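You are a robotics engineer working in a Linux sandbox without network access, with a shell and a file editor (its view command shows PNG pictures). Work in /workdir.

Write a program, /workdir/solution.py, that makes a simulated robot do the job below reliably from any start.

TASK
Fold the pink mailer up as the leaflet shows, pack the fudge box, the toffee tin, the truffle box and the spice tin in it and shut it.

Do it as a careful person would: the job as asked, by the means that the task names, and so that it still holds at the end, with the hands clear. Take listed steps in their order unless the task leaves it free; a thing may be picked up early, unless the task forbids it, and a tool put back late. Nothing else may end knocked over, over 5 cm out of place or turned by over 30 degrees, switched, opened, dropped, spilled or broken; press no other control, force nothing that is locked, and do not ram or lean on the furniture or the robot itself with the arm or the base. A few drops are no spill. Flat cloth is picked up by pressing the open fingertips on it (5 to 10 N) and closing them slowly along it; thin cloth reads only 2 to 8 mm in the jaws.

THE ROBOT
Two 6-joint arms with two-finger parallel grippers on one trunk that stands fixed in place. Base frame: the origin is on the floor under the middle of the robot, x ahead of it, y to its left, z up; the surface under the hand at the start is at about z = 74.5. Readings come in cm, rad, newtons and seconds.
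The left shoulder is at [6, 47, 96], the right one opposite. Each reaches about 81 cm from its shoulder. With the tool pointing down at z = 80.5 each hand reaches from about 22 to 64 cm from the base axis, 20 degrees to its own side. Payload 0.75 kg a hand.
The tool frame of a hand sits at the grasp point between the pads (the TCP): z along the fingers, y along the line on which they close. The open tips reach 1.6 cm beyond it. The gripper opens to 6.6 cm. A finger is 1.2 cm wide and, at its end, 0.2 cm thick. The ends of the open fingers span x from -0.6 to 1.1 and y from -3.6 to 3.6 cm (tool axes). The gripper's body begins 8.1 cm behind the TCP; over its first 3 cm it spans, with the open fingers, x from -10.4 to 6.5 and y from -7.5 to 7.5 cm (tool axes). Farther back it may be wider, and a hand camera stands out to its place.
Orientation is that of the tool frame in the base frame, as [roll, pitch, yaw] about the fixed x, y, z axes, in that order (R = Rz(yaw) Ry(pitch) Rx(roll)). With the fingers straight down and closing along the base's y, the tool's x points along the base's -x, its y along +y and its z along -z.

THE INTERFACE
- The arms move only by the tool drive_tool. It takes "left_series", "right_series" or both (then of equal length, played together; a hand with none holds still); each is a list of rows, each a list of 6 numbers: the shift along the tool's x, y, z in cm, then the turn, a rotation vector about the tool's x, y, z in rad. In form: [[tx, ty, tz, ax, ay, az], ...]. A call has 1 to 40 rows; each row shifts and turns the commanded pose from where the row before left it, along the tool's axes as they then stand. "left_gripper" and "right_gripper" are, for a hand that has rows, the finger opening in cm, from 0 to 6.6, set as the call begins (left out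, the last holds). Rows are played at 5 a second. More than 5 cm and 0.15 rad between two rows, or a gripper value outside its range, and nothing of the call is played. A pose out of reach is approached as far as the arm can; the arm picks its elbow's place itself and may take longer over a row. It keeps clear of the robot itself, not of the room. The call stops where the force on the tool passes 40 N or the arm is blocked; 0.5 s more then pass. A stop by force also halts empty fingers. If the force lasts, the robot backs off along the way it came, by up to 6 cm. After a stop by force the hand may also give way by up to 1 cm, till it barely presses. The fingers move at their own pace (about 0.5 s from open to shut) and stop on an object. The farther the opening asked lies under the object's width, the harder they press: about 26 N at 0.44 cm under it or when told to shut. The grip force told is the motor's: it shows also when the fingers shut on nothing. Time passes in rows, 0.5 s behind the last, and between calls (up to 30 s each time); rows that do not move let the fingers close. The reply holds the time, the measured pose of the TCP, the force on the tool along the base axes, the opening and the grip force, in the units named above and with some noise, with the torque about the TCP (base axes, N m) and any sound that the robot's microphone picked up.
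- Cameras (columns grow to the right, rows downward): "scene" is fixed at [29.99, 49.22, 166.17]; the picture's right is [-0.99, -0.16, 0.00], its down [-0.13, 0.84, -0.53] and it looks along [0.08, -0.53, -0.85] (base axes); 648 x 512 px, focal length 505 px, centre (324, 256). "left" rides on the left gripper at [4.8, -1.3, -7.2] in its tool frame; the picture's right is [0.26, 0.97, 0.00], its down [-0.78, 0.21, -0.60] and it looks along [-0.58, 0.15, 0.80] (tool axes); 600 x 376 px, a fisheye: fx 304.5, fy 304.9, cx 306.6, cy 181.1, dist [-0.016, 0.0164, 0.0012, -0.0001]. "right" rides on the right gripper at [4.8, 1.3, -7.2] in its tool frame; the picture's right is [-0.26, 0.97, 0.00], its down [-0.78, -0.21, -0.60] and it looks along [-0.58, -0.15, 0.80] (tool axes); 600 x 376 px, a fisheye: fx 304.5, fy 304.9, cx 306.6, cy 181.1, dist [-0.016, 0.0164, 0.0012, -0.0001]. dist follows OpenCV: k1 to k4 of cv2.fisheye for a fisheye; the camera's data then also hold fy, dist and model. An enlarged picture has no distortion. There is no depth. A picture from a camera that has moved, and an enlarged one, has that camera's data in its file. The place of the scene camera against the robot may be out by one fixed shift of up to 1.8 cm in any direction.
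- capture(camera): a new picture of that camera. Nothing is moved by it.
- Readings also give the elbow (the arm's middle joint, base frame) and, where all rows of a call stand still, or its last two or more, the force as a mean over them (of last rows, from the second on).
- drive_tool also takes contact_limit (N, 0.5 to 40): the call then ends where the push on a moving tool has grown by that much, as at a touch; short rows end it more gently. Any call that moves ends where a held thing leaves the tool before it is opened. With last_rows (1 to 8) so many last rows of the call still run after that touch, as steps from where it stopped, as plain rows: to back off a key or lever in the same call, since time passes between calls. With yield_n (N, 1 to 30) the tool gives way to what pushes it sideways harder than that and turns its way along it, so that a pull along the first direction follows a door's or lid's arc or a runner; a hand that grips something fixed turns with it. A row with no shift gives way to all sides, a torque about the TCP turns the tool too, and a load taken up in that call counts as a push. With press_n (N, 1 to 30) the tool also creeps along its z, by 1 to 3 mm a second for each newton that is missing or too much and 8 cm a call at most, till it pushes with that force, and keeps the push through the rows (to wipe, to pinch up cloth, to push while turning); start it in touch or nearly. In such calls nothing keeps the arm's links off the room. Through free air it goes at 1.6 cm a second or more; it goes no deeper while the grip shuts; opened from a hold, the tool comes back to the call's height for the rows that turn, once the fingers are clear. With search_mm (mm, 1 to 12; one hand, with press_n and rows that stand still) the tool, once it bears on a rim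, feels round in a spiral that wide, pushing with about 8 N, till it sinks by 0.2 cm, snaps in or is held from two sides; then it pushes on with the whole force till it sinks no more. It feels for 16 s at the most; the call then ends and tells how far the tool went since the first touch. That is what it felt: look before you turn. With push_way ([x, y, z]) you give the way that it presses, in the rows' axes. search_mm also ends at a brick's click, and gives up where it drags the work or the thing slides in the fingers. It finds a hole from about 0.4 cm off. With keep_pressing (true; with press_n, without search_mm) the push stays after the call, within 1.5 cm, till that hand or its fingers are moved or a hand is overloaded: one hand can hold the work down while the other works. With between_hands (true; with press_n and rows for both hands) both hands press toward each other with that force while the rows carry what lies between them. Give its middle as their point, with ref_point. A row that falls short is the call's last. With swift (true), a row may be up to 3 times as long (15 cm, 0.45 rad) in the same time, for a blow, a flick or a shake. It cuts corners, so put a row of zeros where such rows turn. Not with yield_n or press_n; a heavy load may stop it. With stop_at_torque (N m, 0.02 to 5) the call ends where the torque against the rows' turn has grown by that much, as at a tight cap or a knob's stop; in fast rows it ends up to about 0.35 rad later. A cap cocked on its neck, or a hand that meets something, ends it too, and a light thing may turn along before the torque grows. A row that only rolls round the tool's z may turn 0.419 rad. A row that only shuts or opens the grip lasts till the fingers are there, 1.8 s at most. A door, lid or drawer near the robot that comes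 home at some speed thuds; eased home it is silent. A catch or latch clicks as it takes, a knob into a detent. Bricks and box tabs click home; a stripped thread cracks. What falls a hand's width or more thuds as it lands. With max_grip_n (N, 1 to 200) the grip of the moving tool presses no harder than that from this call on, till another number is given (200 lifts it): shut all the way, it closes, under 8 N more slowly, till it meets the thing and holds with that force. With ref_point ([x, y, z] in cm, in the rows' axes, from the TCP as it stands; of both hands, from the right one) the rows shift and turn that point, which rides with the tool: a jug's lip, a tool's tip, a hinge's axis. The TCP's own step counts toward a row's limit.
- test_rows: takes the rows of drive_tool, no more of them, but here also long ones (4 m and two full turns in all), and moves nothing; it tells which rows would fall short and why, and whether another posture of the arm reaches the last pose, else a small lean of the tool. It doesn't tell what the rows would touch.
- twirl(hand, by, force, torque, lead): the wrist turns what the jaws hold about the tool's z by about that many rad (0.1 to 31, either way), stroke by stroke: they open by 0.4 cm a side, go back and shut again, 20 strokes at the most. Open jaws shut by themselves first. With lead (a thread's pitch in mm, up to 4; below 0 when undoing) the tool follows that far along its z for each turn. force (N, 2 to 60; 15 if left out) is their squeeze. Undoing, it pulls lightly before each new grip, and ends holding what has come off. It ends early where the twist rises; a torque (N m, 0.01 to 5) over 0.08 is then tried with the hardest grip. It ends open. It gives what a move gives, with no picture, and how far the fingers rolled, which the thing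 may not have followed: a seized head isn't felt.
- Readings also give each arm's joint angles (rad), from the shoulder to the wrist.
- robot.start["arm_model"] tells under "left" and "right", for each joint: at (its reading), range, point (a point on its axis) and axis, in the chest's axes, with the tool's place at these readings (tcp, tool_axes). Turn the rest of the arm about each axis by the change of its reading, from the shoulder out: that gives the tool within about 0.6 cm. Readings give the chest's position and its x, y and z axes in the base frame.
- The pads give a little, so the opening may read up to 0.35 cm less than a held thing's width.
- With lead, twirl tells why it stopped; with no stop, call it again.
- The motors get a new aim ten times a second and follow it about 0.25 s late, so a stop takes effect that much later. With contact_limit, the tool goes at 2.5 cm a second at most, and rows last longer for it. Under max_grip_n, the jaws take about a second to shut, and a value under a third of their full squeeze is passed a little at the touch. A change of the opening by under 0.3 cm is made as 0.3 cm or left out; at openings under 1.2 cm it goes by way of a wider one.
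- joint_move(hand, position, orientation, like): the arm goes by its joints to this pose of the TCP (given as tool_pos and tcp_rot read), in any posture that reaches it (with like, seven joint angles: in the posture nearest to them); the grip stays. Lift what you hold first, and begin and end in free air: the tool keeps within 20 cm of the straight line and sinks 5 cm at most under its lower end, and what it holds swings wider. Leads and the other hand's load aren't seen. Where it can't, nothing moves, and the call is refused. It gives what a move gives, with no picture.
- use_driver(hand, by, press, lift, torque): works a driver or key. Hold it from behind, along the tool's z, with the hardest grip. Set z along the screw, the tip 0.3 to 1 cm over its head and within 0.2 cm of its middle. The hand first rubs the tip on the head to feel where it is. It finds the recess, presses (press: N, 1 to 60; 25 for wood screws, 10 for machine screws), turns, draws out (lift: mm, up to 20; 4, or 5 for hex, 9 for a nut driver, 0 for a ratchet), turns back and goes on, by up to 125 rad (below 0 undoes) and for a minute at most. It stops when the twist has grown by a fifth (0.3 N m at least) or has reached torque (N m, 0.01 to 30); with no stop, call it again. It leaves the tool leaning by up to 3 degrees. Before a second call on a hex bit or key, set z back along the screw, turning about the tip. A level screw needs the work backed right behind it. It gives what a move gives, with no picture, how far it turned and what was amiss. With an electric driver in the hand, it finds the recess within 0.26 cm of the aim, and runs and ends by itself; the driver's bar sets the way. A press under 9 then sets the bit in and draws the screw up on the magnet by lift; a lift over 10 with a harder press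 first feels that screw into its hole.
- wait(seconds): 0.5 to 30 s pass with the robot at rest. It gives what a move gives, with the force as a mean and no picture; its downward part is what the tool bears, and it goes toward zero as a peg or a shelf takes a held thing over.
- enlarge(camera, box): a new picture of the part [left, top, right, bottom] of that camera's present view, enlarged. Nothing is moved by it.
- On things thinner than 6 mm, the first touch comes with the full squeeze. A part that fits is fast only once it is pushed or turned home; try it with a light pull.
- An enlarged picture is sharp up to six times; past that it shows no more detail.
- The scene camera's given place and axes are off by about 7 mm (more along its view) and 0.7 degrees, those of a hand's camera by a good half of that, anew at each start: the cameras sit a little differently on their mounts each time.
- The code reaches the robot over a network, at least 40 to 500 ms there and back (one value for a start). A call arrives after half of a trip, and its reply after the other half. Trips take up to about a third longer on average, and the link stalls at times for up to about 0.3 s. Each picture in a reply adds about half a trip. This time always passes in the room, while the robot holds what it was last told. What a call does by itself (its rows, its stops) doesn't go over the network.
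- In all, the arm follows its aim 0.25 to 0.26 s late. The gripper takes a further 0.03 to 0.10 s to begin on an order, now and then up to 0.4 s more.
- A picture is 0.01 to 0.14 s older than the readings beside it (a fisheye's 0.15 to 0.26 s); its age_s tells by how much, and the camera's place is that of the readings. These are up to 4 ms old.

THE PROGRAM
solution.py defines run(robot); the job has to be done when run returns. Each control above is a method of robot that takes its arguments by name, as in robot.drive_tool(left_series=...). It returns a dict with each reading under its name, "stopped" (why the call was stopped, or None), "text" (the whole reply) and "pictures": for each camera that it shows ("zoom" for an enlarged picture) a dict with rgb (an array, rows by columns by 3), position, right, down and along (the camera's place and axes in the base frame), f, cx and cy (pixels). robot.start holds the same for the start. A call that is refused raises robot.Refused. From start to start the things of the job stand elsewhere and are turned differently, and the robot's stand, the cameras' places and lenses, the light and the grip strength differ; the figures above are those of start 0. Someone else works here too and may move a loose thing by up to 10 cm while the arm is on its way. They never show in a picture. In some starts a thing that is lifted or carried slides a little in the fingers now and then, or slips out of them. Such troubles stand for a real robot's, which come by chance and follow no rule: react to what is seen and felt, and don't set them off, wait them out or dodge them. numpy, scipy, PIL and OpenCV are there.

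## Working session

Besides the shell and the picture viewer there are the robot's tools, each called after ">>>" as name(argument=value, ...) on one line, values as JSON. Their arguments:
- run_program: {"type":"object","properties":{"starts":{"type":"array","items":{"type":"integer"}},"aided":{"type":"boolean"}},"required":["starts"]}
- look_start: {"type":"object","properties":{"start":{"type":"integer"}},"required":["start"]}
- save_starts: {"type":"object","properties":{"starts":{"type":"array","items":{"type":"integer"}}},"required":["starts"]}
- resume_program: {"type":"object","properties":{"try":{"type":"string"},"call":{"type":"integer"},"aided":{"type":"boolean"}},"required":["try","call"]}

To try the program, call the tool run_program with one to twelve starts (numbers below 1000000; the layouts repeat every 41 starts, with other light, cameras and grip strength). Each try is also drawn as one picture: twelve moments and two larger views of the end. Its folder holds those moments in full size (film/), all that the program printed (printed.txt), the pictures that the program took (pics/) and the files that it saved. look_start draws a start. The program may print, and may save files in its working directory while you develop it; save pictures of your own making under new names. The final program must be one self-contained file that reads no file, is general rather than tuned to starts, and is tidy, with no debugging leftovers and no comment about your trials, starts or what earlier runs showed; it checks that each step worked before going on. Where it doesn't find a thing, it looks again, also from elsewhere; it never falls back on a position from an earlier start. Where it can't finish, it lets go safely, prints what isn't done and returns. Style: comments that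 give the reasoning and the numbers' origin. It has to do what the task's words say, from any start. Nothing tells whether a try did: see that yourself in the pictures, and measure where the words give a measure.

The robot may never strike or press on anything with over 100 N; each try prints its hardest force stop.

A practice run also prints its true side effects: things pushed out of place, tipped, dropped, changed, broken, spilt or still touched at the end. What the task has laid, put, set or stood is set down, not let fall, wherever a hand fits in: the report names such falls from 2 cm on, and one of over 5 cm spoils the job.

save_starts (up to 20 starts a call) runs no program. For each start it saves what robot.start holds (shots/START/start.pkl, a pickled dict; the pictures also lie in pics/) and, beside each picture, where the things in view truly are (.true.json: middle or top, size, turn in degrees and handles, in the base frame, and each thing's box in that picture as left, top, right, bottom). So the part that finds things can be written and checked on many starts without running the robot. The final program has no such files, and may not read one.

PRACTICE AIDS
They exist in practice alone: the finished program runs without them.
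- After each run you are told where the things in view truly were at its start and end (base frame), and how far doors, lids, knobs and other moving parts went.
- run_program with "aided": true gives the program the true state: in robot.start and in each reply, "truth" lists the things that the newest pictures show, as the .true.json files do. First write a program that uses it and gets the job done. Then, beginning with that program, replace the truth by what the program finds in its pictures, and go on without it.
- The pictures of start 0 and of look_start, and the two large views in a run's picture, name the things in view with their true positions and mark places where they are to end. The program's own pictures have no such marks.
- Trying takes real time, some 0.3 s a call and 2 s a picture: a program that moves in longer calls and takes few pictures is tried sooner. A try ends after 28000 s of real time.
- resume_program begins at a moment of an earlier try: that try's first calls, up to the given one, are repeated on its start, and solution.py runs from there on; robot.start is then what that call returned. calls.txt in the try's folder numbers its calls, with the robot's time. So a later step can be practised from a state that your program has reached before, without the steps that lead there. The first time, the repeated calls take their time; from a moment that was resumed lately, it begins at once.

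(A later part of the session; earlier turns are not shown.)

```bash
cd /workdir; cat src/5_look.py src/6_fold.py | head -c 29500
```

```text
# ----------------------------------------------------------------------------------- looking

def viewpoint(arm, target, distance, tilt, bearing, roll=0):
    """Tool pose from which the camera sees the target just beyond the open fingertips."""
    axes = lean(arm.side, tilt, bearing, roll)
    return target - axes @ (distance * rot(Y, -19) @ Z + arm.mount[0]), axes


class Eyes(Hands):
    """Keeps the model of the mailer and of the things up to date."""

    def __init__(self, robot):
        super().__init__(robot)
        self.hopes = {}

    def view(self, arm):
        return View(arm, self.robot.capture(camera=arm.name)['pictures'][arm.name], self.other(arm))

    def can_go(self, arm, pose, room=3):
        q = joints_for(arm.side, *pose)
        return joint_margin(q) > 0.1 and self.gaps(arm, q[None], OPEN, joints_for(-arm.side, *self.parking(self.other(arm))))[0] > room

    def retire(self, poses):
        """Takes the open hands to poses in free air and makes sure of the robot's aim there."""
        self.travel(poses, dict.fromkeys(poses, OPEN))
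        for arm in poses:
            if np.abs(arm.measured - arm.commanded - JOINT_LAG.mean(0)).max() > 0.04 or \
                    np.abs(arm.q - joints_for(arm.side, *poses[arm])).max() > 0.02:
                self.anchor(arm)

    def calibrate(self):
        """Finds the flat blank and, from views of it in unlike postures, how the joints' zeros and the
        cameras' mounts are off. That takes the fingertips' error from several millimetres to about one."""
        wide = np.r_[8.0, 8.0, 20.0] ** 2
        estimate = np.r_[self.mailer.vector(), np.zeros(24)]
        covariance = np.diag(np.r_[wide, np.full(len(CREASES), 0.1), ARM_ERRORS ** 2, ARM_ERRORS ** 2])
        # Target on the blank (u, v), distance, tilt, bearing, roll.
        postures = [((7, 14), 36, 0, 90, 0), ((6, 12), 22, 50, 90, 0), ((12, 11), 22, 35, 30, 0), ((8, 13), 20, 20, 60, -90),
                    ((14, 11), 24, 30, 45, 180), ((4, 13), 20, 25, 100, 90), ((12, 10), 26, 40, 70, 0)]
        good = dict.fromkeys(self.arms, 0)
        for turn, ((u, v), *posture) in enumerate(postures * 2):
            if turn >= len(postures) and min(good.values()) >= 4:
                break
            poses = {arm: viewpoint(arm, self.mailer.to_base((u, 0, 0)) + v * arm.side * Y, *posture) for arm in self.arms}
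            poses = {arm: pose for arm, pose in poses.items() if self.can_go(arm, pose)}
            try:
                self.retire({arm: poses.get(arm, self.parking(arm)) for arm in self.arms})
            except Setback:
                continue
            for arm in poses:
                view, results = self.view(arm), []
                for spread, reach in ((0, (0, 0)), (1, (12, 36))):      # where it was, else wherever it has been put
                    guess, prior = estimate.copy(), covariance.copy()
                    prior[:3, :3] += spread * np.diag(wide)
                    if spread or not good[arm]:
                        guess[:3] = locate([view], self.mailer, *reach).vector()[:3]
                    new, new_covariance, found = fit([view], guess, estimate, prior, (20, 14, 10, 7, 5, 3, 3))
                    surprise = (new - estimate) @ np.linalg.solve(prior, new - estimate)
                    results.append((found - 0.01 * surprise - 0.15 * spread, new, new_covariance))
                    view.place(arm.errors)
                merit, new, new_covariance = max(results, key=lambda result: result[0])
                if merit > 0.35:
                    estimate, covariance, good[arm] = new, new_covariance, good[arm] + 1
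                    self.mailer = Mailer(*estimate[:3])
                    for each in self.arms:
                        each.errors = estimate[errors_of(each.side)]
            if self.room.leaflet is None and any(good.values()):
                self.room.note_leaflet(self.mailer)
        if min(good.values()) < 3:
            raise GiveUp('the flat mailer was not found')

    def look(self, holder=None):
        """Fits the mailer to new pictures, from further places as long as they leave it in doubt."""
        views, errors = [], np.r_[self.left.errors, self.right.errors]
        for turn, (distance, tilt, bearing) in enumerate(((32, 32, 70), (38, 20, 90), (30, 50, 80), (34, 35, 40))):
            rim = self.mailer.folded(self.hopes).rim()
            middle = (rim.min(0) + rim.max(0) + 2 * self.mailer.to_base((0, 0, 3))) / 4
            poses = {}
            for arm in self.arms:
                options = [viewpoint(arm, middle + 5 * arm.side * Y, distance + more, tilt, bearing - less)
                           for more, less in itertools.product((0, 4, 8), (0, 20))]
                if arm is not holder:
                    poses[arm] = next((pose for pose in options if self.can_go(arm, pose)), self.parking(arm))
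            try:
                self.retire(poses)
            except Setback:
                pass
            views = views[-2:] + [self.view(arm) for arm in poses]
            mailer, found = self.interpret(views, errors)
            if found > 0.45:
                self.mailer, self.hopes = mailer, {}
                return
        raise GiveUp('the mailer cannot be made out')

    def interpret(self, views, errors):
        mailer, found = interpret(views, self.mailer, self.hopes, errors, False)
        return (mailer, found) if found > 0.45 else interpret(views, self.mailer, self.hopes, errors, True)

    def survey(self):
        """Finds the things on their boards."""
        views = {arm: [] for arm in self.arms}
        for x, y, tilt, bearing in ((38, 36, 0, 90), (46, 36, 15, 20)):
            self.retire({arm: viewpoint(arm, np.array([x, y * arm.side, TABLE]), 36, tilt, bearing) for arm in self.arms})
            for arm in self.arms:
                views[arm].append(self.view(arm))
        self.find_items(views)
        self.room.note_boards()

# ----------------------------------------------------------------------------------- folding

# A crease springs back to about half of the angle that it was bent to, so each is bent well past
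# its place. Way points are given for the left side and mirrored.
FLOOR_SPOTS = np.array([(1, -3), (3, -3), (3, -7), (-3.5, -7)])
SHOULDER_DOWN = np.eye(6)[1]
PRY_STYLES = ((30, 10, 10), (20, 15, 12), (13, 16, 10), (25, 20, 15))      # tilt, lean along the edge, swivel


def mirror(side, points):
    return np.array(points, float) * (1, side, 1)[:np.shape(points)[-1]]


def scoop(out, tilt, along, finger):
    """Axes of an open hand whose given finger lies toward out and lowest, leaning along the edge too."""
    level = np.c_[finger * np.cross(Z, out), finger * out, -Z]
    return rot(out, -along) @ rot(np.cross(Z, out), tilt) @ level


def from_front(tilt, lean_about_u=0):
    """Closing along v and leaning toward the front wall, the camera's bracket away from the lid."""
    return rot(X, -lean_about_u) @ rot(Y, -tilt) @ DOWN @ rot(Z, 180)


def chain_of(side, angles):
    return {on_side(side, part): angle for part, angle in zip(('outer', 'top', 'inner'), angles)}


class Folder(Eyes):
    """The moves that make a tray of the flat blank."""

    attempt = 0

    def angle(self, part, side=0):
        return self.mailer.angles[on_side(side, part) if side else part]

    def point(self, panel, angles, point):
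        return card_point(panel, {**self.mailer.angles, **angles}, point)

    def until(self, done, move, failure, tries=5):
        """Makes the move and looks, till it is seen to be done."""
        for attempt in range(tries):
            if done():
                return
            self.attempt = attempt
            try:
                move()
            except Setback as setback:
                print('Trying again:', setback)
                self.recover()
            self.look()
        if not done():
            raise GiveUp(failure)

    def recover(self):
        """Opens the fingers off whatever they pinch and draws the hands back."""
        for arm in self.arms:
            arm.load_radius = 0.0
            try:
                self.play({arm: arm.q[None]}, {arm: arm.opening + 1.5}, max_grip_n=200)
                self.withdraw([arm], back=5, up=1)
            except Setback:
                pass

    def either_hand(self, planner):
        """The better of the two hands' plans; the hands take turns at being favoured."""
        return min((planner(arm) for arm in self.arms),
                   key=lambda plan: plan.cost + 0.3 * (plan.arm is self.arms[self.attempt // 2 % 2]) * (self.attempt > 1))

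    def release(self, plan):
        if plan.holder is not None:
            self.withdraw([self.other(plan.arm)], up=3)

    def perform(self, plan, step):
        self.begin(plan)
        self.follow({plan.arm: plan.stroke}, step)
        self.release(plan)

    # Getting under the flat card.

    def pry_plan(self, arm, u, v, height, shape, spots):
        edge, out, strokes = np.array([u, v * arm.side, 0]), arm.side * Y, []
        for (i, (tilt, along, swivel)), finger, way in itertools.product(enumerate(PRY_STYLES), (1, -1), (1, -1)):
            axes = rot(Z, way * swivel) @ scoop(out, tilt, way * along, finger)     # the lower corner leads
            corners = [tip(finger, grip) - 0.5 * np.sign(axes[2, 0]) * X for grip in (OPEN, OPEN, 3.6)]
            points = edge + [0.9 * out + 3 * Z, 0.7 * out + 0.7 * Z, height * Z - 1.6 * out]
            strokes.append(Stroke(points, axes, corners, OPEN, cost=0.2 * ((i - self.attempt) % len(PRY_STYLES))))
        return self.plan(arm, strokes, [{}, {}, shape], mirror(arm.side, spots), bare=7.2, sink=1.3)

    def pry(self, plan, span, height):
        """Lifts a flat panel, span from its crease, by friction on its cut edge.

        The corner of one finger is set on the table and closed against the edge with a weak grip, which
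        keeps the push even while the hand rises along the edge's arc. The table's pressure is dosed with
        the shoulder joint alone, since friction hides such small forces from the readings.
        """
        arm, corner, out = plan.arm, plan.stroke.tips[0], self.mailer.axes @ (plan.arm.side * Y)

        def corner_height(q):
            position, axes = pose_of(arm.side, q)
            return (position + axes @ corner)[2] - TABLE

        self.begin(plan)
        self.follow({arm: plan.stroke[:2]}, 1)
        slack = (arm.commanded - arm.measured)[1]
        sinking = (corner_height(arm.q) - corner_height(arm.q + 1e-3 * SHOULDER_DOWN)) / 1e-3
        touch = np.outer(np.linspace(0.25, 1, 4), SHOULDER_DOWN) * (corner_height(arm.q) + 0.9) / sinking
        self.play({arm: arm.commanded + arm.errors[:6] + touch}, raw=True)
        position, axes = arm.pose()
        inward = np.linspace(arm.q, joints_for(arm.side, position - 1.1 * out, axes), 3)[1:]
        self.play({arm: inward + (slack + 0.01) * SHOULDER_DOWN}, {arm: 1.6}, hold=3, raw=True, max_grip_n=4.5)
        lead = (arm.commanded - arm.measured) * (1 - SHOULDER_DOWN)
        self.play({arm: [arm.q + lead + (slack + 0.007) * SHOULDER_DOWN]}, hold=0, raw=True)
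        lead = (arm.commanded - arm.measured) * (1 - SHOULDER_DOWN) + (0.005 - arm.lag[1, 1]) * SHOULDER_DOWN
        (position, axes), rise = arm.pose(), np.linspace(0, height, int(height / 0.35) + 1)[:, None]
        arc = joints_for(arm.side, position + rise * Z - (span - np.sqrt(span ** 2 - rise ** 2)) * out, axes)
        self.play({arm: np.r_[[arm.q + 0.015 * SHOULDER_DOWN], arc] + lead}, hold=0, raw=True)
        position, axes = arm.pose()
        self.play({arm: arm.line([(position + 1.5 * (out + Z), axes)], 1)}, {arm: OPEN}, hold=0, max_grip_n=200)
        self.release(plan)

    def tilt_by(self, arm, part, crease, u, root, top):
        """Pinches a raised wing or ear and swings the stiffer panel that carries it off the table."""
        side, panel, sense = arm.side, on_side(arm.side, part), np.sign(u)
        swings, strokes = (0, top / 3, 2 * top / 3, top, top / 2), []
        entry = mirror(side, [(u, root + 8.5, 2.5), (u, root + 7.4, 0.45), (u, root + 3.5, 0.45)])
        for tilt, swivel in itertools.product((44, 36, 28), range(-30, 31, 10)):
            held = [self.point(panel, {crease: swing, panel: 89 - tilt}, (u, side * (root + 2.3), CARD / 2)) for swing in swings]
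            axes = [lean(side, 44)] * 3 + [rot(Y, -sense * swing) @ lean(side, tilt) for swing in swings]
            strokes.append(Stroke([*entry, *held], axes @ rot(Y, swivel), [tip(side, 4.5)] * 3 + [tip()] * 5, [4.5] * 3 + [0] * 5,
                                  cost=0.01 * (abs(swivel) + 44 - tilt)))
        shapes = [{}, {}, {panel: 20}] + [{crease: swing, panel: 50} for swing in swings]
        plan = self.plan(arm, strokes, shapes, mirror(side, FLOOR_SPOTS), bare=6)
        self.begin(plan)
        self.follow({arm: plan.stroke[:4]}, 0.8, hold=2)
        self.follow({arm: plan.stroke[3:]})
        self.let_go([arm], 3.5, back=6)
        self.release(plan)

    # Back wall and lid.

    def pry_wing(self):
        spots = [(17.6, v) for v in (3, 0, -3, -6)] + [(14, -3)]
        plan = self.either_hand(lambda arm: self.pry_plan(arm, 17.6, 13.05, 3.2, {on_side(arm.side, 'wing'): 40}, spots))
        self.hopes = {on_side(plan.arm.side, 'wing'): 18}
        self.pry(plan, 4.9, 3.2)

    def sweep_plan(self, arm):
        """One open finger slips under the lid beside the flap and sweeps it upright."""
        side, back, lid, swings = arm.side, self.angle('back'), self.angle('lid'), (8, 20, 35, 55, 75, 90, 103)
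        shapes = [{}] * 3 + [{'back': max(swing, back), 'lid': lid + min(swing, 12)} for swing in (*swings, 75, 45, 45)]
        places = [(6.2, -1.1)] * len(swings) + [(6.2, -2), (6.2, -3.5), (18, -3.5)]
        points = [*mirror(side, [(23, 11, 3.5), (23, 10, 0.45), (22.7, 6.6, 0.45)])]
        points += [self.point('lid', {**shape, 'lid': shape['lid'] - 3}, (22.5, side * v, w)) for shape, (v, w) in zip(shapes[3:], places)]
        strokes = [Stroke(points, [rot(Z, side * swivel) @ rot(Y, -min(share * swing + lid * (swing > 0), most)) @ lean(side, min(45 + swing, 62))
                                   for swing in (0, 0, 0, *swings, 75, 55, 55)], tip(side, OPEN), OPEN, cost=0.01 * swivel + 0.6 - share)
                   for swivel in (0, 10, 20) for share, most in ((0.6, 58), (0.5, 45))]
        return self.plan(arm, strokes, shapes, mirror(side, [(3, -3), (-3.5, -7), (3, -12), (2, -17.5)]), bare=7)

    def lift_lid(self):
        arm = max(self.arms, key=lambda arm: self.angle('wing', arm.side))
        if self.point('lid', {}, (FLAP_ROOT, 0, 0))[2] > 1.2:
            plan = self.either_hand(self.sweep_plan)
            self.hopes = {'back': 39, 'lid': 11}
            self.begin(plan)
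            self.follow({plan.arm: plan.stroke[:3]}, 0.9)
            self.follow({plan.arm: plan.stroke[2:]}, 2.5)
            self.release(plan)
        elif self.angle('wing', arm.side) > 10:
            self.hopes = {'back': 2, 'lid': 10, on_side(arm.side, 'wing'): 20}
            self.tilt_by(arm, 'wing', 'back', 18, 8.15, 60)
        else:
            self.pry_wing()

    def bend_back_plan(self, arm):
        """The shut fingers push the lid from behind, lower and lower, till the back wall lies over the floor."""
        side, back, lid = arm.side, self.angle('back'), self.angle('lid')
        # Back wall, lid, point on the lid (u, v, w), tilt of the hand.
        table = [(back, lid, 21.5, 16, -4.5, 62), (back, lid, 21.5, 5.5, -4, 62), (back + 4, lid + 3, 21, 5.5, -0.5, 62)]
        table += [(max(swing, back + 4), 23, 21, 5.5, -0.5, 62) for swing in (55, 70, 85, 100)]
        table += [(115, 20, 19, 3, -0.3, 40), (130, 15, 16, 3, -0.3, 40), (145, 5, 12, 3, -0.3, 40), (125, 5, 12, 5.5, -0.3, 40),
                  (100, 5, 12, 5.5, -0.3, 40), (80, 5, 12, 5.5, -0.3, 40), (62, 5, 12, 5.5, -0.3, 40), (62, 5, 12, 20, -3, 45)]
        shapes = [{'back': row[0], 'lid': row[1]} for row in table]
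        points = [self.point('lid', shape, mirror(side, row[2:5])) for shape, row in zip(shapes, table)]
        shapes[-2:] = [{'back': 75}] * 2
        strokes = [Stroke(points, [lean(side, row[5], first if row[5] > 50 else then) for row in table])
                   for first in (90, 100, 110) for then in (100, 115, 130)]
        return self.plan(arm, strokes, shapes, mirror(side, [(2, -17.5), (0, -13)]), bare=6)

    def bend_back(self):
        self.hopes = {'back': 72, 'lid': 11}
        self.perform(self.either_hand(self.bend_back_plan), 2)

    def raise_back_wall(self):
        self.until(lambda: self.angle('back') > 25, self.lift_lid, 'the lid does not come off the table', 10)
        self.until(lambda: self.angle('back') > 60, self.bend_back, 'the back wall does not stay up')

    # Front wall and ears.

    def working_place(self):
        """Far enough from the slab for a hand at the front wall, square to the robot and clear of the boards."""
        start, ends = self.mailer.vector()[:3], np.array([(u, v, 0.5) for u in (-6, 0, 6) for v in (-21.5, 21.5)])

        def cost(place):
            way = min(self.room.gap(Mailer(*pose).to_base(ends)).min() for pose in np.linspace(start, place, 5)[1:])
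            return (crowding(self.room.gap(Mailer(*place).to_base(ends)).min() - 2.5) + crowding(way)
                    + np.abs(place - (35.5, 0, 0)) @ (0.05, 0.02, 0.01))

        return min(np.array(list(itertools.product((35.5, 37), range(-12, 9, 2), range(-12, 13, 6)))), key=cost)

    def drag(self, place):
        """Both hands press on the flat side walls and slide the mailer."""
        spots = {arm: self.descent(Stroke([(1, 17.5 * arm.side, CARD)], self.mailer.axes.T @ DOWN), 10) for arm in self.arms}
        self.approach(spots)
        self.follow(spots, 0.8)
        start = self.mailer.vector()[:3]
        pull = 3 * unit(np.r_[(place - start)[:2], 1e-6]) - 10 * Z
        self.play({arm: loaded(arm.side, self.carried(arm, spot, place, 0.8, 2.3), pull, tip()) for arm, spot in spots.items()})
        self.mailer = Mailer(*place, self.mailer.angles)
        self.withdraw(self.arms, up=3)

    def carried(self, arm, stroke, place, step=1.0, turn=5.0):
        """Rows in which the hand keeps the stroke's last pose on the mailer while that goes to place."""
        start = self.mailer.vector()[:3]
        count = int(max(np.linalg.norm((place - start)[:2]) / step, abs(place[2] - start[2]) / turn)) + 2
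        poses = [stroke.pose(Mailer(*pose), -1) for pose in np.linspace(start, place, count)]
        return joints_for(arm.side, *(np.array(part) for part in zip(*poses)))

    def settle(self):
        place = self.working_place()
        self.until(lambda: (np.abs(self.mailer.vector()[:3] - place) < (2, 3, 7)).all(), lambda: self.drag(place),
                   'the mailer does not slide to its working place')

    def bend_front_plan(self, arm):
        """One open finger hooks under the front wall's edge and pushes the wall over."""
        front, v = self.angle('front'), 4.5 * arm.side
        below = min(1.7, self.point('front', {}, (-11.48, v, 0))[2] - 0.4)

        def under(angle):
            return self.point('front', {'front': angle}, (-11.48, v, 0)) + (0.22 * below + 0.25, 0, -0.97 * below)

        swings = [front] + [swing for swing in range(25, 122, 12) if swing > front + 5]
        points = [under(front) + (-1.3, 0, 2), under(front) - 1.2 * X]
        points += [under(swing) if swing < 77 else self.point('front', {'front': swing}, (-9.9, v, 0)) for swing in swings]
        points += [self.point('front', {'front': swing}, (-9.9, v, -0.8)) for swing in (95, 70, 50)] + [(-10.3, v, 8)]
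        shapes = [{'front': swing} for swing in (front, front, *swings, 95, 70, 56, 56)]
        strokes = [Stroke(points, scoop(-X, tilt, along, finger), tip(finger, OPEN), OPEN, cost=0.1 * (tilt < 10))
                   for finger in (1, -1) for along in range(-30, 31, 10) for tilt in (13, 7)]
        return self.plan(arm, strokes, shapes, mirror(arm.side, [(3, -3), (3, -7)]), bare=7.2)

    def lift_front(self):
        arm = max(self.arms, key=lambda arm: self.angle('front ear', arm.side))
        if self.angle('front') > 9:
            self.hopes = {'front': 56}
            self.perform(self.either_hand(self.bend_front_plan), 1.1)
        elif self.angle('front ear', arm.side) > 10:
            self.hopes = {'front': 14, on_side(arm.side, 'front ear'): 25}
            self.tilt_by(arm, 'front ear', 'front', -8.6, 9.0, 46)
        else:
            plan = self.either_hand(lambda arm: self.pry_plan(arm, -8.3, 14.23, 3.2, {on_side(arm.side, 'front ear'): 40}, FLOOR_SPOTS))
            self.hopes = {on_side(plan.arm.side, 'front ear'): 18}
            self.pry(plan, 5.23, 3.2)

    def raise_front_wall(self):
        self.until(lambda: self.angle('front') > 42, self.lift_front, 'the front wall does not stay up', 10)

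    def fold_ear(self, arm, part):
        """The shut fingers come behind an ear and push it round till it lies against its wall."""
        side, ear, sense = arm.side, on_side(arm.side, part), 1 if part == 'back ear' else -1
        now = self.mailer.angles[ear]
        # Angle, height on the wall, distance from the ear's crease, distance behind it.
        table = [(now, 3.2, 8, 2), (now, 3.2, 4, 1.6)]
        table += [(swing, np.interp(swing, (20, 100), (3, 1.7)), np.interp(swing, (60, 110), (3.8, 4.3)), 0.2)
                  for swing in np.linspace(now + 5, 165, 9)]
        table += [(swing, 2, 4.3, 0.2) for swing in (130, 100, 70)] + [(60, 4, 8, 1.5)]
        points = [self.point(ear, {ear: swing}, (sense * (HALF_DEPTH + up), side * (9 + out), -behind)) for swing, up, out, behind in table]
        shapes = [{ear: max(row[0], 85) if i > 10 else row[0]} for i, row in enumerate(table)]
        strokes = [Stroke(points, [lean(side, tilt, 90 + sense * np.interp(row[0], (30, 150), (first, then)), roll) for row in table])
                   for tilt in (52, 40, 30) for first in (0, 15) for then in (0, -20, -40) for roll in (0, 90, -90)]
        self.hopes = {ear: 85, part.split()[0]: self.angle(part.split()[0])}
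        self.perform(self.plan(arm, strokes, shapes, mirror(side, [(0, -3), (0, -7), (2, -13)])), 1.2)

    def fold_ears(self):
        for arm, part in itertools.product(self.arms, ('back ear', 'front ear')):
            self.until(lambda: self.angle(part, arm.side) > 68, lambda: self.fold_ear(arm, part), 'an ear does not stay folded')

    # Side walls.

    def rim_of_side(self, side):
        return self.point(on_side(side, 'inner'), {}, (0, 21.35 * side, 0))

    def lift_side(self, arm):
        side = arm.side
        if self.rim_of_side(side)[2] < 0.9:
            self.hopes = chain_of(side, (1, 12, 3))
            return self.pry(self.pry_plan(arm, 0, 21.35, 5, chain_of(side, (20, 10, 10)), [(0, -3), (0, 0), (0, 3)]), 9, 5)
        # The fingertips' v and w, and the three creases.
        table = np.array([(23.5, 2.5, 1, 12, 3), (23, 0.5, 1, 12, 3), (20.3, 0.5, 1, 12, 3), (19, 1.7, 10, 12, 4), (17.5, 4, 18, 25, 10),
                          (15, 7, 20, 42, 16), (12.5, 8.4, 45, 40, 15), (11, 8.6, 60, 36, 12), (15, 9, 30, 25, 8), (20, 9, 28, 22, 6)])
        strokes = [Stroke(np.c_[0 * table[:, 0], side * table[:, 0], table[:, 1]], lean(side, tilt, bearing, roll), cost=0.01 * abs(tilt - 38))
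                   for tilt in (30, 38, 45) for bearing in (60, 75, 90) for roll in (0, 180)]
        self.hopes = chain_of(side, (28, 22, 6))
        self.perform(self.plan(arm, strokes, [chain_of(side, row[2:]) for row in table], mirror(side, [(0, -3), (0, 0), (0, 3)]), bare=6), 1.1)

    def raise_sides(self):
        for arm in self.arms:
            self.until(lambda: self.rim_of_side(arm.side)[2] > 4.5, lambda: self.lift_side(arm), 'a side wall does not come up', 8)

    def front_grasp(self, v, axes):
        """The stroke that takes the front wall between the fingers and stands it upright."""
        u = min(self.point('front', {}, (-11.5, v, 0))[0] + 2, -HALF_DEPTH)
        return Stroke([(u, v, 2.1) - 6.5 * axes[:, 2], (u, v, 2.1), (-HALF_DEPTH, v, 2.1)], axes, grips=(OPEN, OPEN, 0))

    def grasp(self, arm, stroke):
        self.approach({arm: stroke}, park=True)
        self.follow({arm: stroke[:2]}, 1.5)
        self.follow({arm: stroke[1:]}, 0.6, hold=3)
        if not 0.08 < arm.opening < 1.6:
            raise Setback('the wall is not between the fingers')

    def carry(self, arm, stroke, place):
        self.play({arm: self.carried(arm, stroke, place)})
        self.mailer = Mailer(*place, self.mailer.angles)

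    def carry_margin(self, arm, stroke, place):
        rows = self.carried(arm, stroke, place)
        return joint_margin(rows).min() if np.abs(np.diff(rows, axis=0)).max() < 1 else -1

    def nearest_turn(self, yaw):
        return self.mailer.yaw + (yaw - self.mailer.yaw + 180) % 360 - 180

    def turn(self, x, yaw):
        """Slides the mailer by its front wall to x on the middle line, turned to yaw."""
        near = self.nearest_turn(yaw)
        options = [(arm, self.front_grasp(v, lean(1, 0, 90, roll)), np.array([x, 0, goal]))
                   for arm in self.arms for v in (-4, 4) for roll in (90, -90) for goal in (near - 360, near, near + 360)
                   if abs(goal - self.mailer.yaw) < 230]
        arm, stroke, place = max(options, key=lambda option: self.carry_margin(*option))
        self.hopes = {'front': self.angle('front')}
        self.grasp(arm, stroke)
        self.carry(arm, stroke, place)
        self.let_go([arm], OPEN)

    def turn_to(self, x, yaw, within):
        self.until(lambda: (np.abs(self.mailer.vector()[:3] - (x, 0, self.nearest_turn(yaw))) < within).all(),
                   lambda: self.turn(x, yaw), 'the mailer cannot be turned')

    def is_locked(self, side):
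        """An outer wall whose tabs are not in their slots springs far back."""
        return self.angle('outer', side) > 80 and self.angle('top', side) + self.angle('inner', side) > 165

    def roll_in(self, arm, side):
        """Raises a side wall, rolls its inner half over the ears and squeezes the tabs into their slots.

        The inner finger drags the inner wall down while the outer one, leaning on the outer wall, keeps
        that upright; the squeeze comes low down, where it swings the tabs home.
        """
        rim = self.rim_of_side(side)
        # The inner fingertip's v and w, tilt, opening, inward push, and the three creases.
        table = np.array([
            (max(abs(rim[1]) + 3, 20), min(4, rim[2] - 1.5), 38, 0, 0, 25, 22, 6), (17.5, min(4, rim[2] - 1.5), 38, 0, 0, 25, 25, 10),
            (15, 7, 42, 0, 0, 28, 40, 15), (12.5, 8.4, 45, 0, 1, 45, 40, 15), (10, 8.6, 45, 0, 2, 70, 35, 12),
            (10, 8.6, 45, 3.7, 2, 70, 35, 12), (8, 8.3, 45, 3.7, 3, 90, 35, 12), (6.8, 7.3, 44, 3.7, 4, 90, 50, 15),
            (6.2, 5.9, 30, 3.7, 4, 90, 75, 20), (5.8, 4.5, 14, 3.7, 3, 90, 90, 30), (5.7, 3.3, 3, 3.7, 2, 90, 90, 45),
            (6.4, 2.8, 0, 3, 1, 90, 90, 55), (6.4, 0.9, 0, 3, 1, 90, 90, 65), (8.4, 1.2, 0, 1, 0, 90, 88, 88)])
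        v, w, tilts, grips, pushes = table[:, :5].T
        strokes = [Stroke(np.c_[1.6 + 0 * v, side * v, w],
                          [from_front(np.interp(tilt, (10, 32), (last, first)), side * tilt) for tilt in tilts],
                          [tip(side, grip) for grip in grips], grips, np.outer(pushes, -side * Y), 0.01 * abs(last - first))
                   for first in (0, 7, 14, 21, 28) for last in (21, 28, 35)]
        plan = self.plan(arm, strokes, [chain_of(side, row[5:]) for row in table], bare=9.5, beside=self.other(arm).q)
        self.hopes = chain_of(side, (90, 82, 98))
        self.approach({arm: plan.stroke})
        self.follow({arm: plan.stroke}, 1)
        self.set_grip([arm], 0, hold=4)
        self.let_go([arm], 4, back=8)

    def seat(self, arm, side):
        """Presses the rolled wall's top down, so that the tabs sit fully in their slots."""
        spots = [Stroke([(-2.5, 8.5 * side, 6.4)], rot(Y, -tilt) @ DOWN @ rot(Z, roll), cost=0.01 * abs(tilt - 22))
                 for tilt in (12, 22, 32) for roll in (90, -90, 180)]
        descent = self.descent(self.plan(arm, spots, [{}], bare=3.5, beside=self.other(arm).q).stroke, 18)
        self.hopes = chain_of(side, (90, 91, 89))
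        self.approach({arm: descent})
        self.follow({arm: descent}, 0.8, hold=2)
        self.withdraw([arm], up=3)

    def lock_side(self, holder, side):
        self.look(holder)
        self.roll_in(self.other(holder), side)
        self.look(holder)
        if self.angle('outer', side) > 80 and self.angle('top', side) + self.angle('inner', side) > 150:
            self.seat(self.other(holder), side)

    def lock_at_slab(self):
        """Front and back wall must both stand upright while the first side is rolled in, and only one hand
        is free to hold: so it pinches the front wall and backs the back wall against the slab."""
        self.turn_to(36, 180, (4, 4, 20))
        yaw = self.nearest_turn(180)
        at_slab, clear = np.array([SLAB_FACE + HALF_DEPTH + CARD / 2, 0, yaw]), np.array([36, 0, yaw])
        stroke = max((self.front_grasp(-6, lean(-1, 35, 90, roll)) for roll in (90, -90)),
                     key=lambda stroke: stroke.axes[0, 2, 0] + 5 * min(self.carry_margin(self.left, stroke, at_slab), 0.1))
        self.hopes = {'front': 90}
        self.grasp(self.left, stroke)
```

```bash
cd /workdir; cat src/5_look.py src/6_fold.py | tail -c +29501; cat src/7_close.py src/3_items.py
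```

```text
        try:
            self.carry(self.left, stroke, at_slab)
            self.mailer, self.hopes = self.mailer.folded({'front': 90, 'back': 90}), {'front': 90, 'back': 90}
            for _ in range(2):
                self.push([self.left], -10 * X - 4 * Z, hold=2)
            self.lock_side(self.left, 1)
        except Setback:
            self.let_go([self.right], self.right.opening + 2)
            raise
        finally:        # at the slab it overhangs the table's edge, so it is never let go there
            self.travel({self.right: self.parking(self.right)})
            self.carry(self.left, stroke, clear)
            self.hopes = {**self.hopes, 'front': 85, 'back': 85}
        self.let_go([self.left], OPEN)

    def lock_second_side(self):
        """The finished wall keeps front and back upright now, and is a handle for the other hand."""
        self.turn_to(39.5, 0, (3, 4, 12))
        handle = np.array([-1.5, 9, 3.4])
        self.grasp(self.left, Stroke([handle - 6 * from_front(25)[:, 2], handle, handle], from_front(25), grips=(4, 4, 0)))
        self.push([self.left], -6 * Z)
        self.lock_side(self.left, -1)
        self.let_go([self.left], 4)

    def lock_sides(self):
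        self.until(lambda: self.is_locked(1), self.lock_at_slab, 'the first side wall does not lock')
        self.until(lambda: self.is_locked(-1), self.lock_second_side, 'the second side wall does not lock')

# -------------------------------------------------------------------------- packing, shutting

class Job(Folder):
    """Packs the tray and shuts its lid."""

    def pick(self, arm, item):
        along, width, options = item.leans[0], item.size[1], []
        top, item.top = item.top, None
        for yaw in np.arange(0, 360, 15) if item.is_round else item.yaw + np.array([0, 180]):
            axes = rot(Z, yaw) @ from_front(along)
            position = top - (item.size[2] - 0.8) * Z - axes @ tip()
            q = joints_for(arm.side, position, axes)
            centres, radii = arm.balls(q[None], OPEN)
            room = np.minimum(self.mailer.gap(centres), self.fixed_gap(arm, q[None], centres)) - radii
            options.append((crowding(room.min()) + crowding(12 * joint_margin(q)) + 0.05 * np.abs(q - arm.q).sum(), position, axes))
        _, position, axes = min(options, key=lambda option: option[0])
        self.travel({arm: (position + 6 * Z, axes)}, {arm: OPEN})
        self.play({arm: arm.line([(position, axes)], 1.5)})
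        self.set_grip([arm], 0, hold=5, max_grip_n=8)       # a carton takes no more
        arm.load_radius = item.size[0] / 2 + 0.5
        self.check_load(arm, item)
        self.play({arm: arm.line([(position + 8 * Z, axes)], 2)})

    @staticmethod
    def check_load(arm, item):
        if abs(arm.opening - item.size[1]) > 0.6:
            raise Setback(f'the {item.name} is not in the hand')

    def put(self, arm, item):
        """A box goes in tilted, as the finger beside the wall needs room, and settles when the hand opens."""
        along, tilt = item.leans
        axes, berth = from_front(along, -item.side * tilt), np.array([*item.berth, 1.1 + np.sin(np.radians(tilt)) * item.size[1] / 2])
        stroke = Stroke([berth + (-1.5, 0, 7.5), berth + 2.5 * Z, berth], axes)
        self.approach({arm: stroke}, park=True)
        self.check_load(arm, item)
        self.follow({arm: stroke}, 1)
        self.check_load(arm, item)
        arm.load_radius = 0.0
        self.set_grip([arm], item.size[1] + 0.6)
        position, axes = arm.pose()
        self.play({arm: arm.line([(position - back * axes[:, 2] + back / 2 * Z, axes) for back in (2, 6)], 1.5)}, max_grip_n=200)
        item.packed = True

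    def pack_item(self, item):
        arm = self.left if item.side > 0 else self.right
        self.find_item(arm, item)
        self.pick(arm, item)
        self.put(arm, item)

    def pack(self):
        self.turn_to(40, 0, (3, 4, 12))
        for item in self.room.items:
            self.until(lambda: item.packed, lambda: self.pack_item(item), f'the {item.name} is not packed')

    def wing_grasp(self, side, lid, wing, tilt, back):
        """Point and axes of a pinch on a wing from the lid's far end, tilted outward and drawn back."""
        turns, shifts = panel_frames({**self.mailer.angles, 'lid': lid, on_side(side, 'wing'): wing})
        panel, fingers = NAMES.index(on_side(side, 'wing')), rot(Z, 12 * side) @ -X
        axes = rot(np.cross(fingers, Z), tilt) @ tool_axes(fingers, -side * Z)
        return turns[panel] @ ((19.6, 10.25 * side, CARD / 2) - back * fingers) + shifts[panel], turns[panel] @ axes

    def fold_wings(self):
        """Both hands pinch the wings, fold them and lead them down between the side walls."""
        lid, strokes = self.angle('lid'), {}
        for arm in self.arms:
            wing = self.angle('wing', arm.side)
            # Lid, wing, tilt, distance drawn back, opening.
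            table = [(lid, wing, 0, 5, 3), (lid, wing, 0, 0, 3), (lid, wing, 0, 0, 0)]
            table += [(lid, wing + share * (96 - wing), 10 * share ** 2, 0, 0) for share in np.linspace(0, 1, 8)[1:]]
            table += [(swing, np.interp(swing, (35, 58), (96, 91)), 10, 0, 0) for swing in np.linspace(lid, 68, 8)[1:]]
            table += [(59, 93, 10, 0, 0), (50, 94, 10, 0, 0), (50, 94, 10, 0, 2.5), (44, 90, 10, 3, 2.5), (44, 90, 10, 11, 2.5)]
            strokes[arm] = Stroke(*zip(*(self.wing_grasp(arm.side, *row[:4]) for row in table)), grips=[row[4] for row in table])
        self.hopes = {'lid': 31, 'left wing': 82, 'right wing': 82}
        self.approach(strokes)
        self.follow({arm: stroke[:3] for arm, stroke in strokes.items()}, 1, hold=2)
        if min(arm.opening for arm in self.arms) < 0.08:
            raise Setback('a wing is not between the fingers')
        self.follow({arm: stroke[2:] for arm, stroke in strokes.items()}, 0.8)

    def push_flap(self, table):
        """The right hand's front finger goes through rows of lid, flap, distance from the flap's crease,
        lean, opening and push, while the left hand's fingers behind the back wall keep the tray in place."""
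        lid, flap, along, tilts, grips, pushes = np.array(table, float).T
        shapes = [{'lid': a, 'flap': b} for a, b in zip(lid, flap)]
        inward = pushes[:, None] * np.array([rot(Y, -swing) @ -X for swing in lid + flap])
        stroke = Stroke([self.point('flap', shape, (FLAP_ROOT + d, 0, -0.1)) for shape, d in zip(shapes, along)],
                        [lean(-1, tilt, 0) for tilt in tilts], [tip(-np.sign(lean(-1, 0, 0)[0, 1]), grip) for grip in grips], grips, inward)
        stops = [Stroke([(6.8, 1.5, 3.5)], lean(1, tilt, bearing, roll), cost=0.01 * (abs(tilt - 55) + abs(bearing - 112)))
                 for tilt in (48, 55, 62) for bearing in (104, 112, 120) for roll in (0, 180)]
        stop = self.plan(self.left, stops, [{}], beside=joints_for(-1, *stroke.pose(self.mailer, len(table) // 2))).stroke
        point, axes = stop.points[0], stop.axes[0]
        arrival = Stroke([point + 2 * X - 3 * axes[:, 2], point + 2 * X, point], axes)
        self.approach({self.left: arrival, self.right: stroke})
        self.follow({self.left: arrival}, 0.8)
        self.follow({self.right: stroke, self.left: Stroke([point] * len(table), axes, loads=-np.outer(inward[:, 0].clip(0), X))}, 1)
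        self.withdraw([self.right], up=5)
        self.follow({self.left: arrival[::-1]})

    def crease_flap(self):
        """With the wings resting on the side walls the lid does not give way, so the flap's crease does."""
        lid, flap = self.angle('lid'), self.angle('flap')
        self.hopes = {'flap': 65, 'lid': lid}
        self.push_flap([(lid, flap - 25, 4.7, 5, OPEN, 0), (lid, flap, 4.7, 5, OPEN, 0), (lid, max(flap, 30), 4.6, 8, OPEN, 1),
                        (lid + 1, 60, 4.5, 12, OPEN, 2), (lid + 1, 80, 4.3, 15, OPEN, 4), (lid + 2, 100, 4.1, 20, OPEN, 5),
                        (lid + 3, 116, 4, 25, OPEN, 6), (lid + 2, 95, 4.1, 20, OPEN, 1), (lid, 70, 4.4, 14, OPEN, 0), (lid, 40, 5, 10, OPEN, 0)])

    def press_wings_in(self):
        """Each half-open hand sits astride a corner of the lid, squeezes the wing in and carries the lid down."""
        lid, grip, strokes = self.angle('lid'), 3.4, {}
        # Lid, wing, distance out and up from the corner, push inward and downward.
        table = [(lid, 82, 2, 2.5, 0, 0), (lid, 82, 1, 0.7, 0, 0), (lid, 82, 0.5, 0.3, 0, 0), (lid, 85, 0, 0.2, 2, 0),
                 (lid, 88, 0, 0, 4, 0), (lid, 90, 0, 0, 6, 0), (lid + 1, 90, 0, 0, 6, 1)]
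        table += [(swing, 90, 0, 0, 5.5, 2) for swing in np.linspace(lid + 3, 68, 12)]
        table += [(68, 88, 0, 0, 3, 2), (68, 88, 0, 0, 0, 2), (68, 88, 1.2, 0, 0, 2), (68, 88, 1.2, 0, 0, 0), (68, 88, 1.2, 3, 0, 0)]
        for arm in self.arms:
            side, wing, rows = arm.side, on_side(arm.side, 'wing'), []
            for swing, fold, out, up, squeeze, push in table:
                normal = rot(Y, -swing) @ X
                across = unit(2.1 * normal - side * np.sqrt(grip ** 2 - 2.1 ** 2) * Y)
                axes = tool_axes(side * np.cross(across, X) * -1, across)
                axes = axes if axes[0, 0] < 0 else axes @ rot(Z, 180)
                point = self.point(wing, {'lid': swing, wing: fold}, (19.7, 10.35 * side, 0)) + out * side * Y + up * normal
                rows.append((point, axes, tip(-np.sign(axes[:, 1] @ across), grip), grip, -squeeze * side * Y - push * normal))
            strokes[arm] = Stroke(*zip(*rows))
        self.hopes = {'lid': 45, 'left wing': 86, 'right wing': 86}
        self.approach(strokes)
        self.follow(strokes, 0.55)

    def tuck_flap(self):
        """The front finger folds the flap under, and the rear one takes the lid down till the flap is inside."""
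        lid = max(self.angle('lid'), 52)
        self.hopes = {'lid': 71, 'flap': 105}
        self.push_flap([(lid, 30, 4.2, 12, OPEN, 0), (lid, 60, 4.2, 15, OPEN, 0), (lid, 85, 4.1, 20, OPEN, 1), (lid + 1, 100, 4, 22, OPEN, 3),
                        (lid + 2, 110, 3.8, 25, OPEN, 4), (lid + 2, 110, 3.8, 25, 4.6, 4), (66, 110, 3.6, 24, 4.6, 4),
                        (75, 104, 2, 12, 4.6, 2), (86, 88, 0.2, 0, 4.6, 0)])

    def press_lid(self):
        stroke = Stroke([(-3.5, -2, 12), (-3.9, -2, 8), (-3.9, -2, 6.4), (-3.9, -2, 6.1), (-3.9, -2, 6.1)], lean(-1, 15, 60),
                        loads=np.outer((0, 1, 2, 6, 14), -Z))
        self.hopes = {'lid': 91, 'flap': 89, 'left wing': 90, 'right wing': 90}
        self.approach({self.right: stroke}, park=True)
        self.follow({self.right: stroke}, 0.6, hold=3)
        self.withdraw([self.right], up=5)

    def work_on_lid(self):
        lid, flap = self.angle('lid'), self.angle('flap')
        if lid > 60 and flap > 85:
            self.press_lid()
        elif lid < 40 and min(self.angle('wing', 1), self.angle('wing', -1)) < 70:
            self.fold_wings()
        elif lid < 40:
            self.crease_flap() if flap < 50 else self.press_wings_in()
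        else:
            self.tuck_flap()

    def shut(self):
        self.until(lambda: self.angle('lid') > 86, self.work_on_lid, 'the lid does not stay shut', 14)

    STAGES = ('calibrate', 'survey', 'raise_back_wall', 'settle', 'raise_front_wall', 'fold_ears', 'raise_sides',
              'lock_sides', 'pack', 'shut')


def run(robot):
    job = Job(robot)
    for i, stage in enumerate(Job.STAGES):
        try:
            getattr(job, stage)()
        except (GiveUp, Setback, robot.Refused) as reason:
            job.recover()
            print(f'Stopped: {reason}. Not done:', ', '.join(Job.STAGES[i:]).replace('_', ' '))
            return

# ---------------------------------------------------------------------- the things to be packed

BOARD_TOP, BOARD_HALF = TABLE + 0.8, np.array([10.0, 6.0])


class Item:
    """A box or tin: its size, the side on which it is laid out, its place (u, v) in the mailer and
    the leans about v and u with which a hand gets it there past the lid and the walls."""

    def __init__(self, name, size, side, berth, leans):
        self.name, self.size, self.side, self.berth, self.leans = name, size, side, berth, leans
        self.is_round, self.top, self.yaw, self.packed = size[0] == size[1], None, 0.0, False


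def items_to_pack():
    """In the order of packing: a box at each end and the tins in a row between them."""
    return [Item('fudge box', (6.2, 4.0, 2.0), 1, (0, 5.2), (22, 17)),
            Item('toffee tin', (4.6, 4.6, 2.0), 1, (2.8, 0), (33, 0)),
            Item('truffle box', (6.6, 3.6, 2.1), -1, (0, -5.3), (22, 17)),
            Item('spice tin', (4.6, 4.6, 2.0), -1, (-2.1, 0), (10, 0))]


class Room:
    """What stands on the table besides the mailer."""

    def __init__(self):
        self.items, self.boards, self.leaflet = items_to_pack(), [], None

    def note_leaflet(self, blank):
        """It stands a few centimetres behind the flat blank and leans back."""
        flap = blank.rim()[EDGE_PANEL == NAMES.index('flap')]
        self.leaflet = np.array([flap[:, 0].max() + 4, flap[:, 1].mean(), TABLE])

    def note_boards(self):
        """Each board lies lengthwise under its two things."""
        pairs = [[item.top for item in self.items if item.side == side and item.top is not None] for side in (1, -1)]
        self.boards = [((a + b) / 2, rot(Z, np.degrees(np.arctan2(*(a - b)[1::-1])))) for a, b in (p for p in pairs if len(p) == 2)]

    def gap(self, points):
        gap = np.full(points.shape[:-1], 99.0)
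        for middle, axes in self.boards:
            beside = np.linalg.norm(np.maximum(np.abs((points - middle) @ axes[:, :2]) - BOARD_HALF, 0), axis=-1)
            gap = np.minimum(gap, np.hypot(beside, np.maximum(points[..., 2] - BOARD_TOP, 0)))
        for item in self.items:
            if item.top is not None:
                beside = np.maximum(np.linalg.norm((points - item.top)[..., :2], axis=-1) - item.size[0] / 2 - 0.3, 0)
                gap = np.minimum(gap, np.hypot(beside, np.maximum(points[..., 2] - item.top[2], 0)))
        if self.leaflet is not None:
            before = (points - self.leaflet) @ rot(Y, 30) @ -X
            gap = np.minimum(gap, np.maximum(before, np.abs(points[..., 1] - self.leaflet[1]) - 24))
        return gap
```

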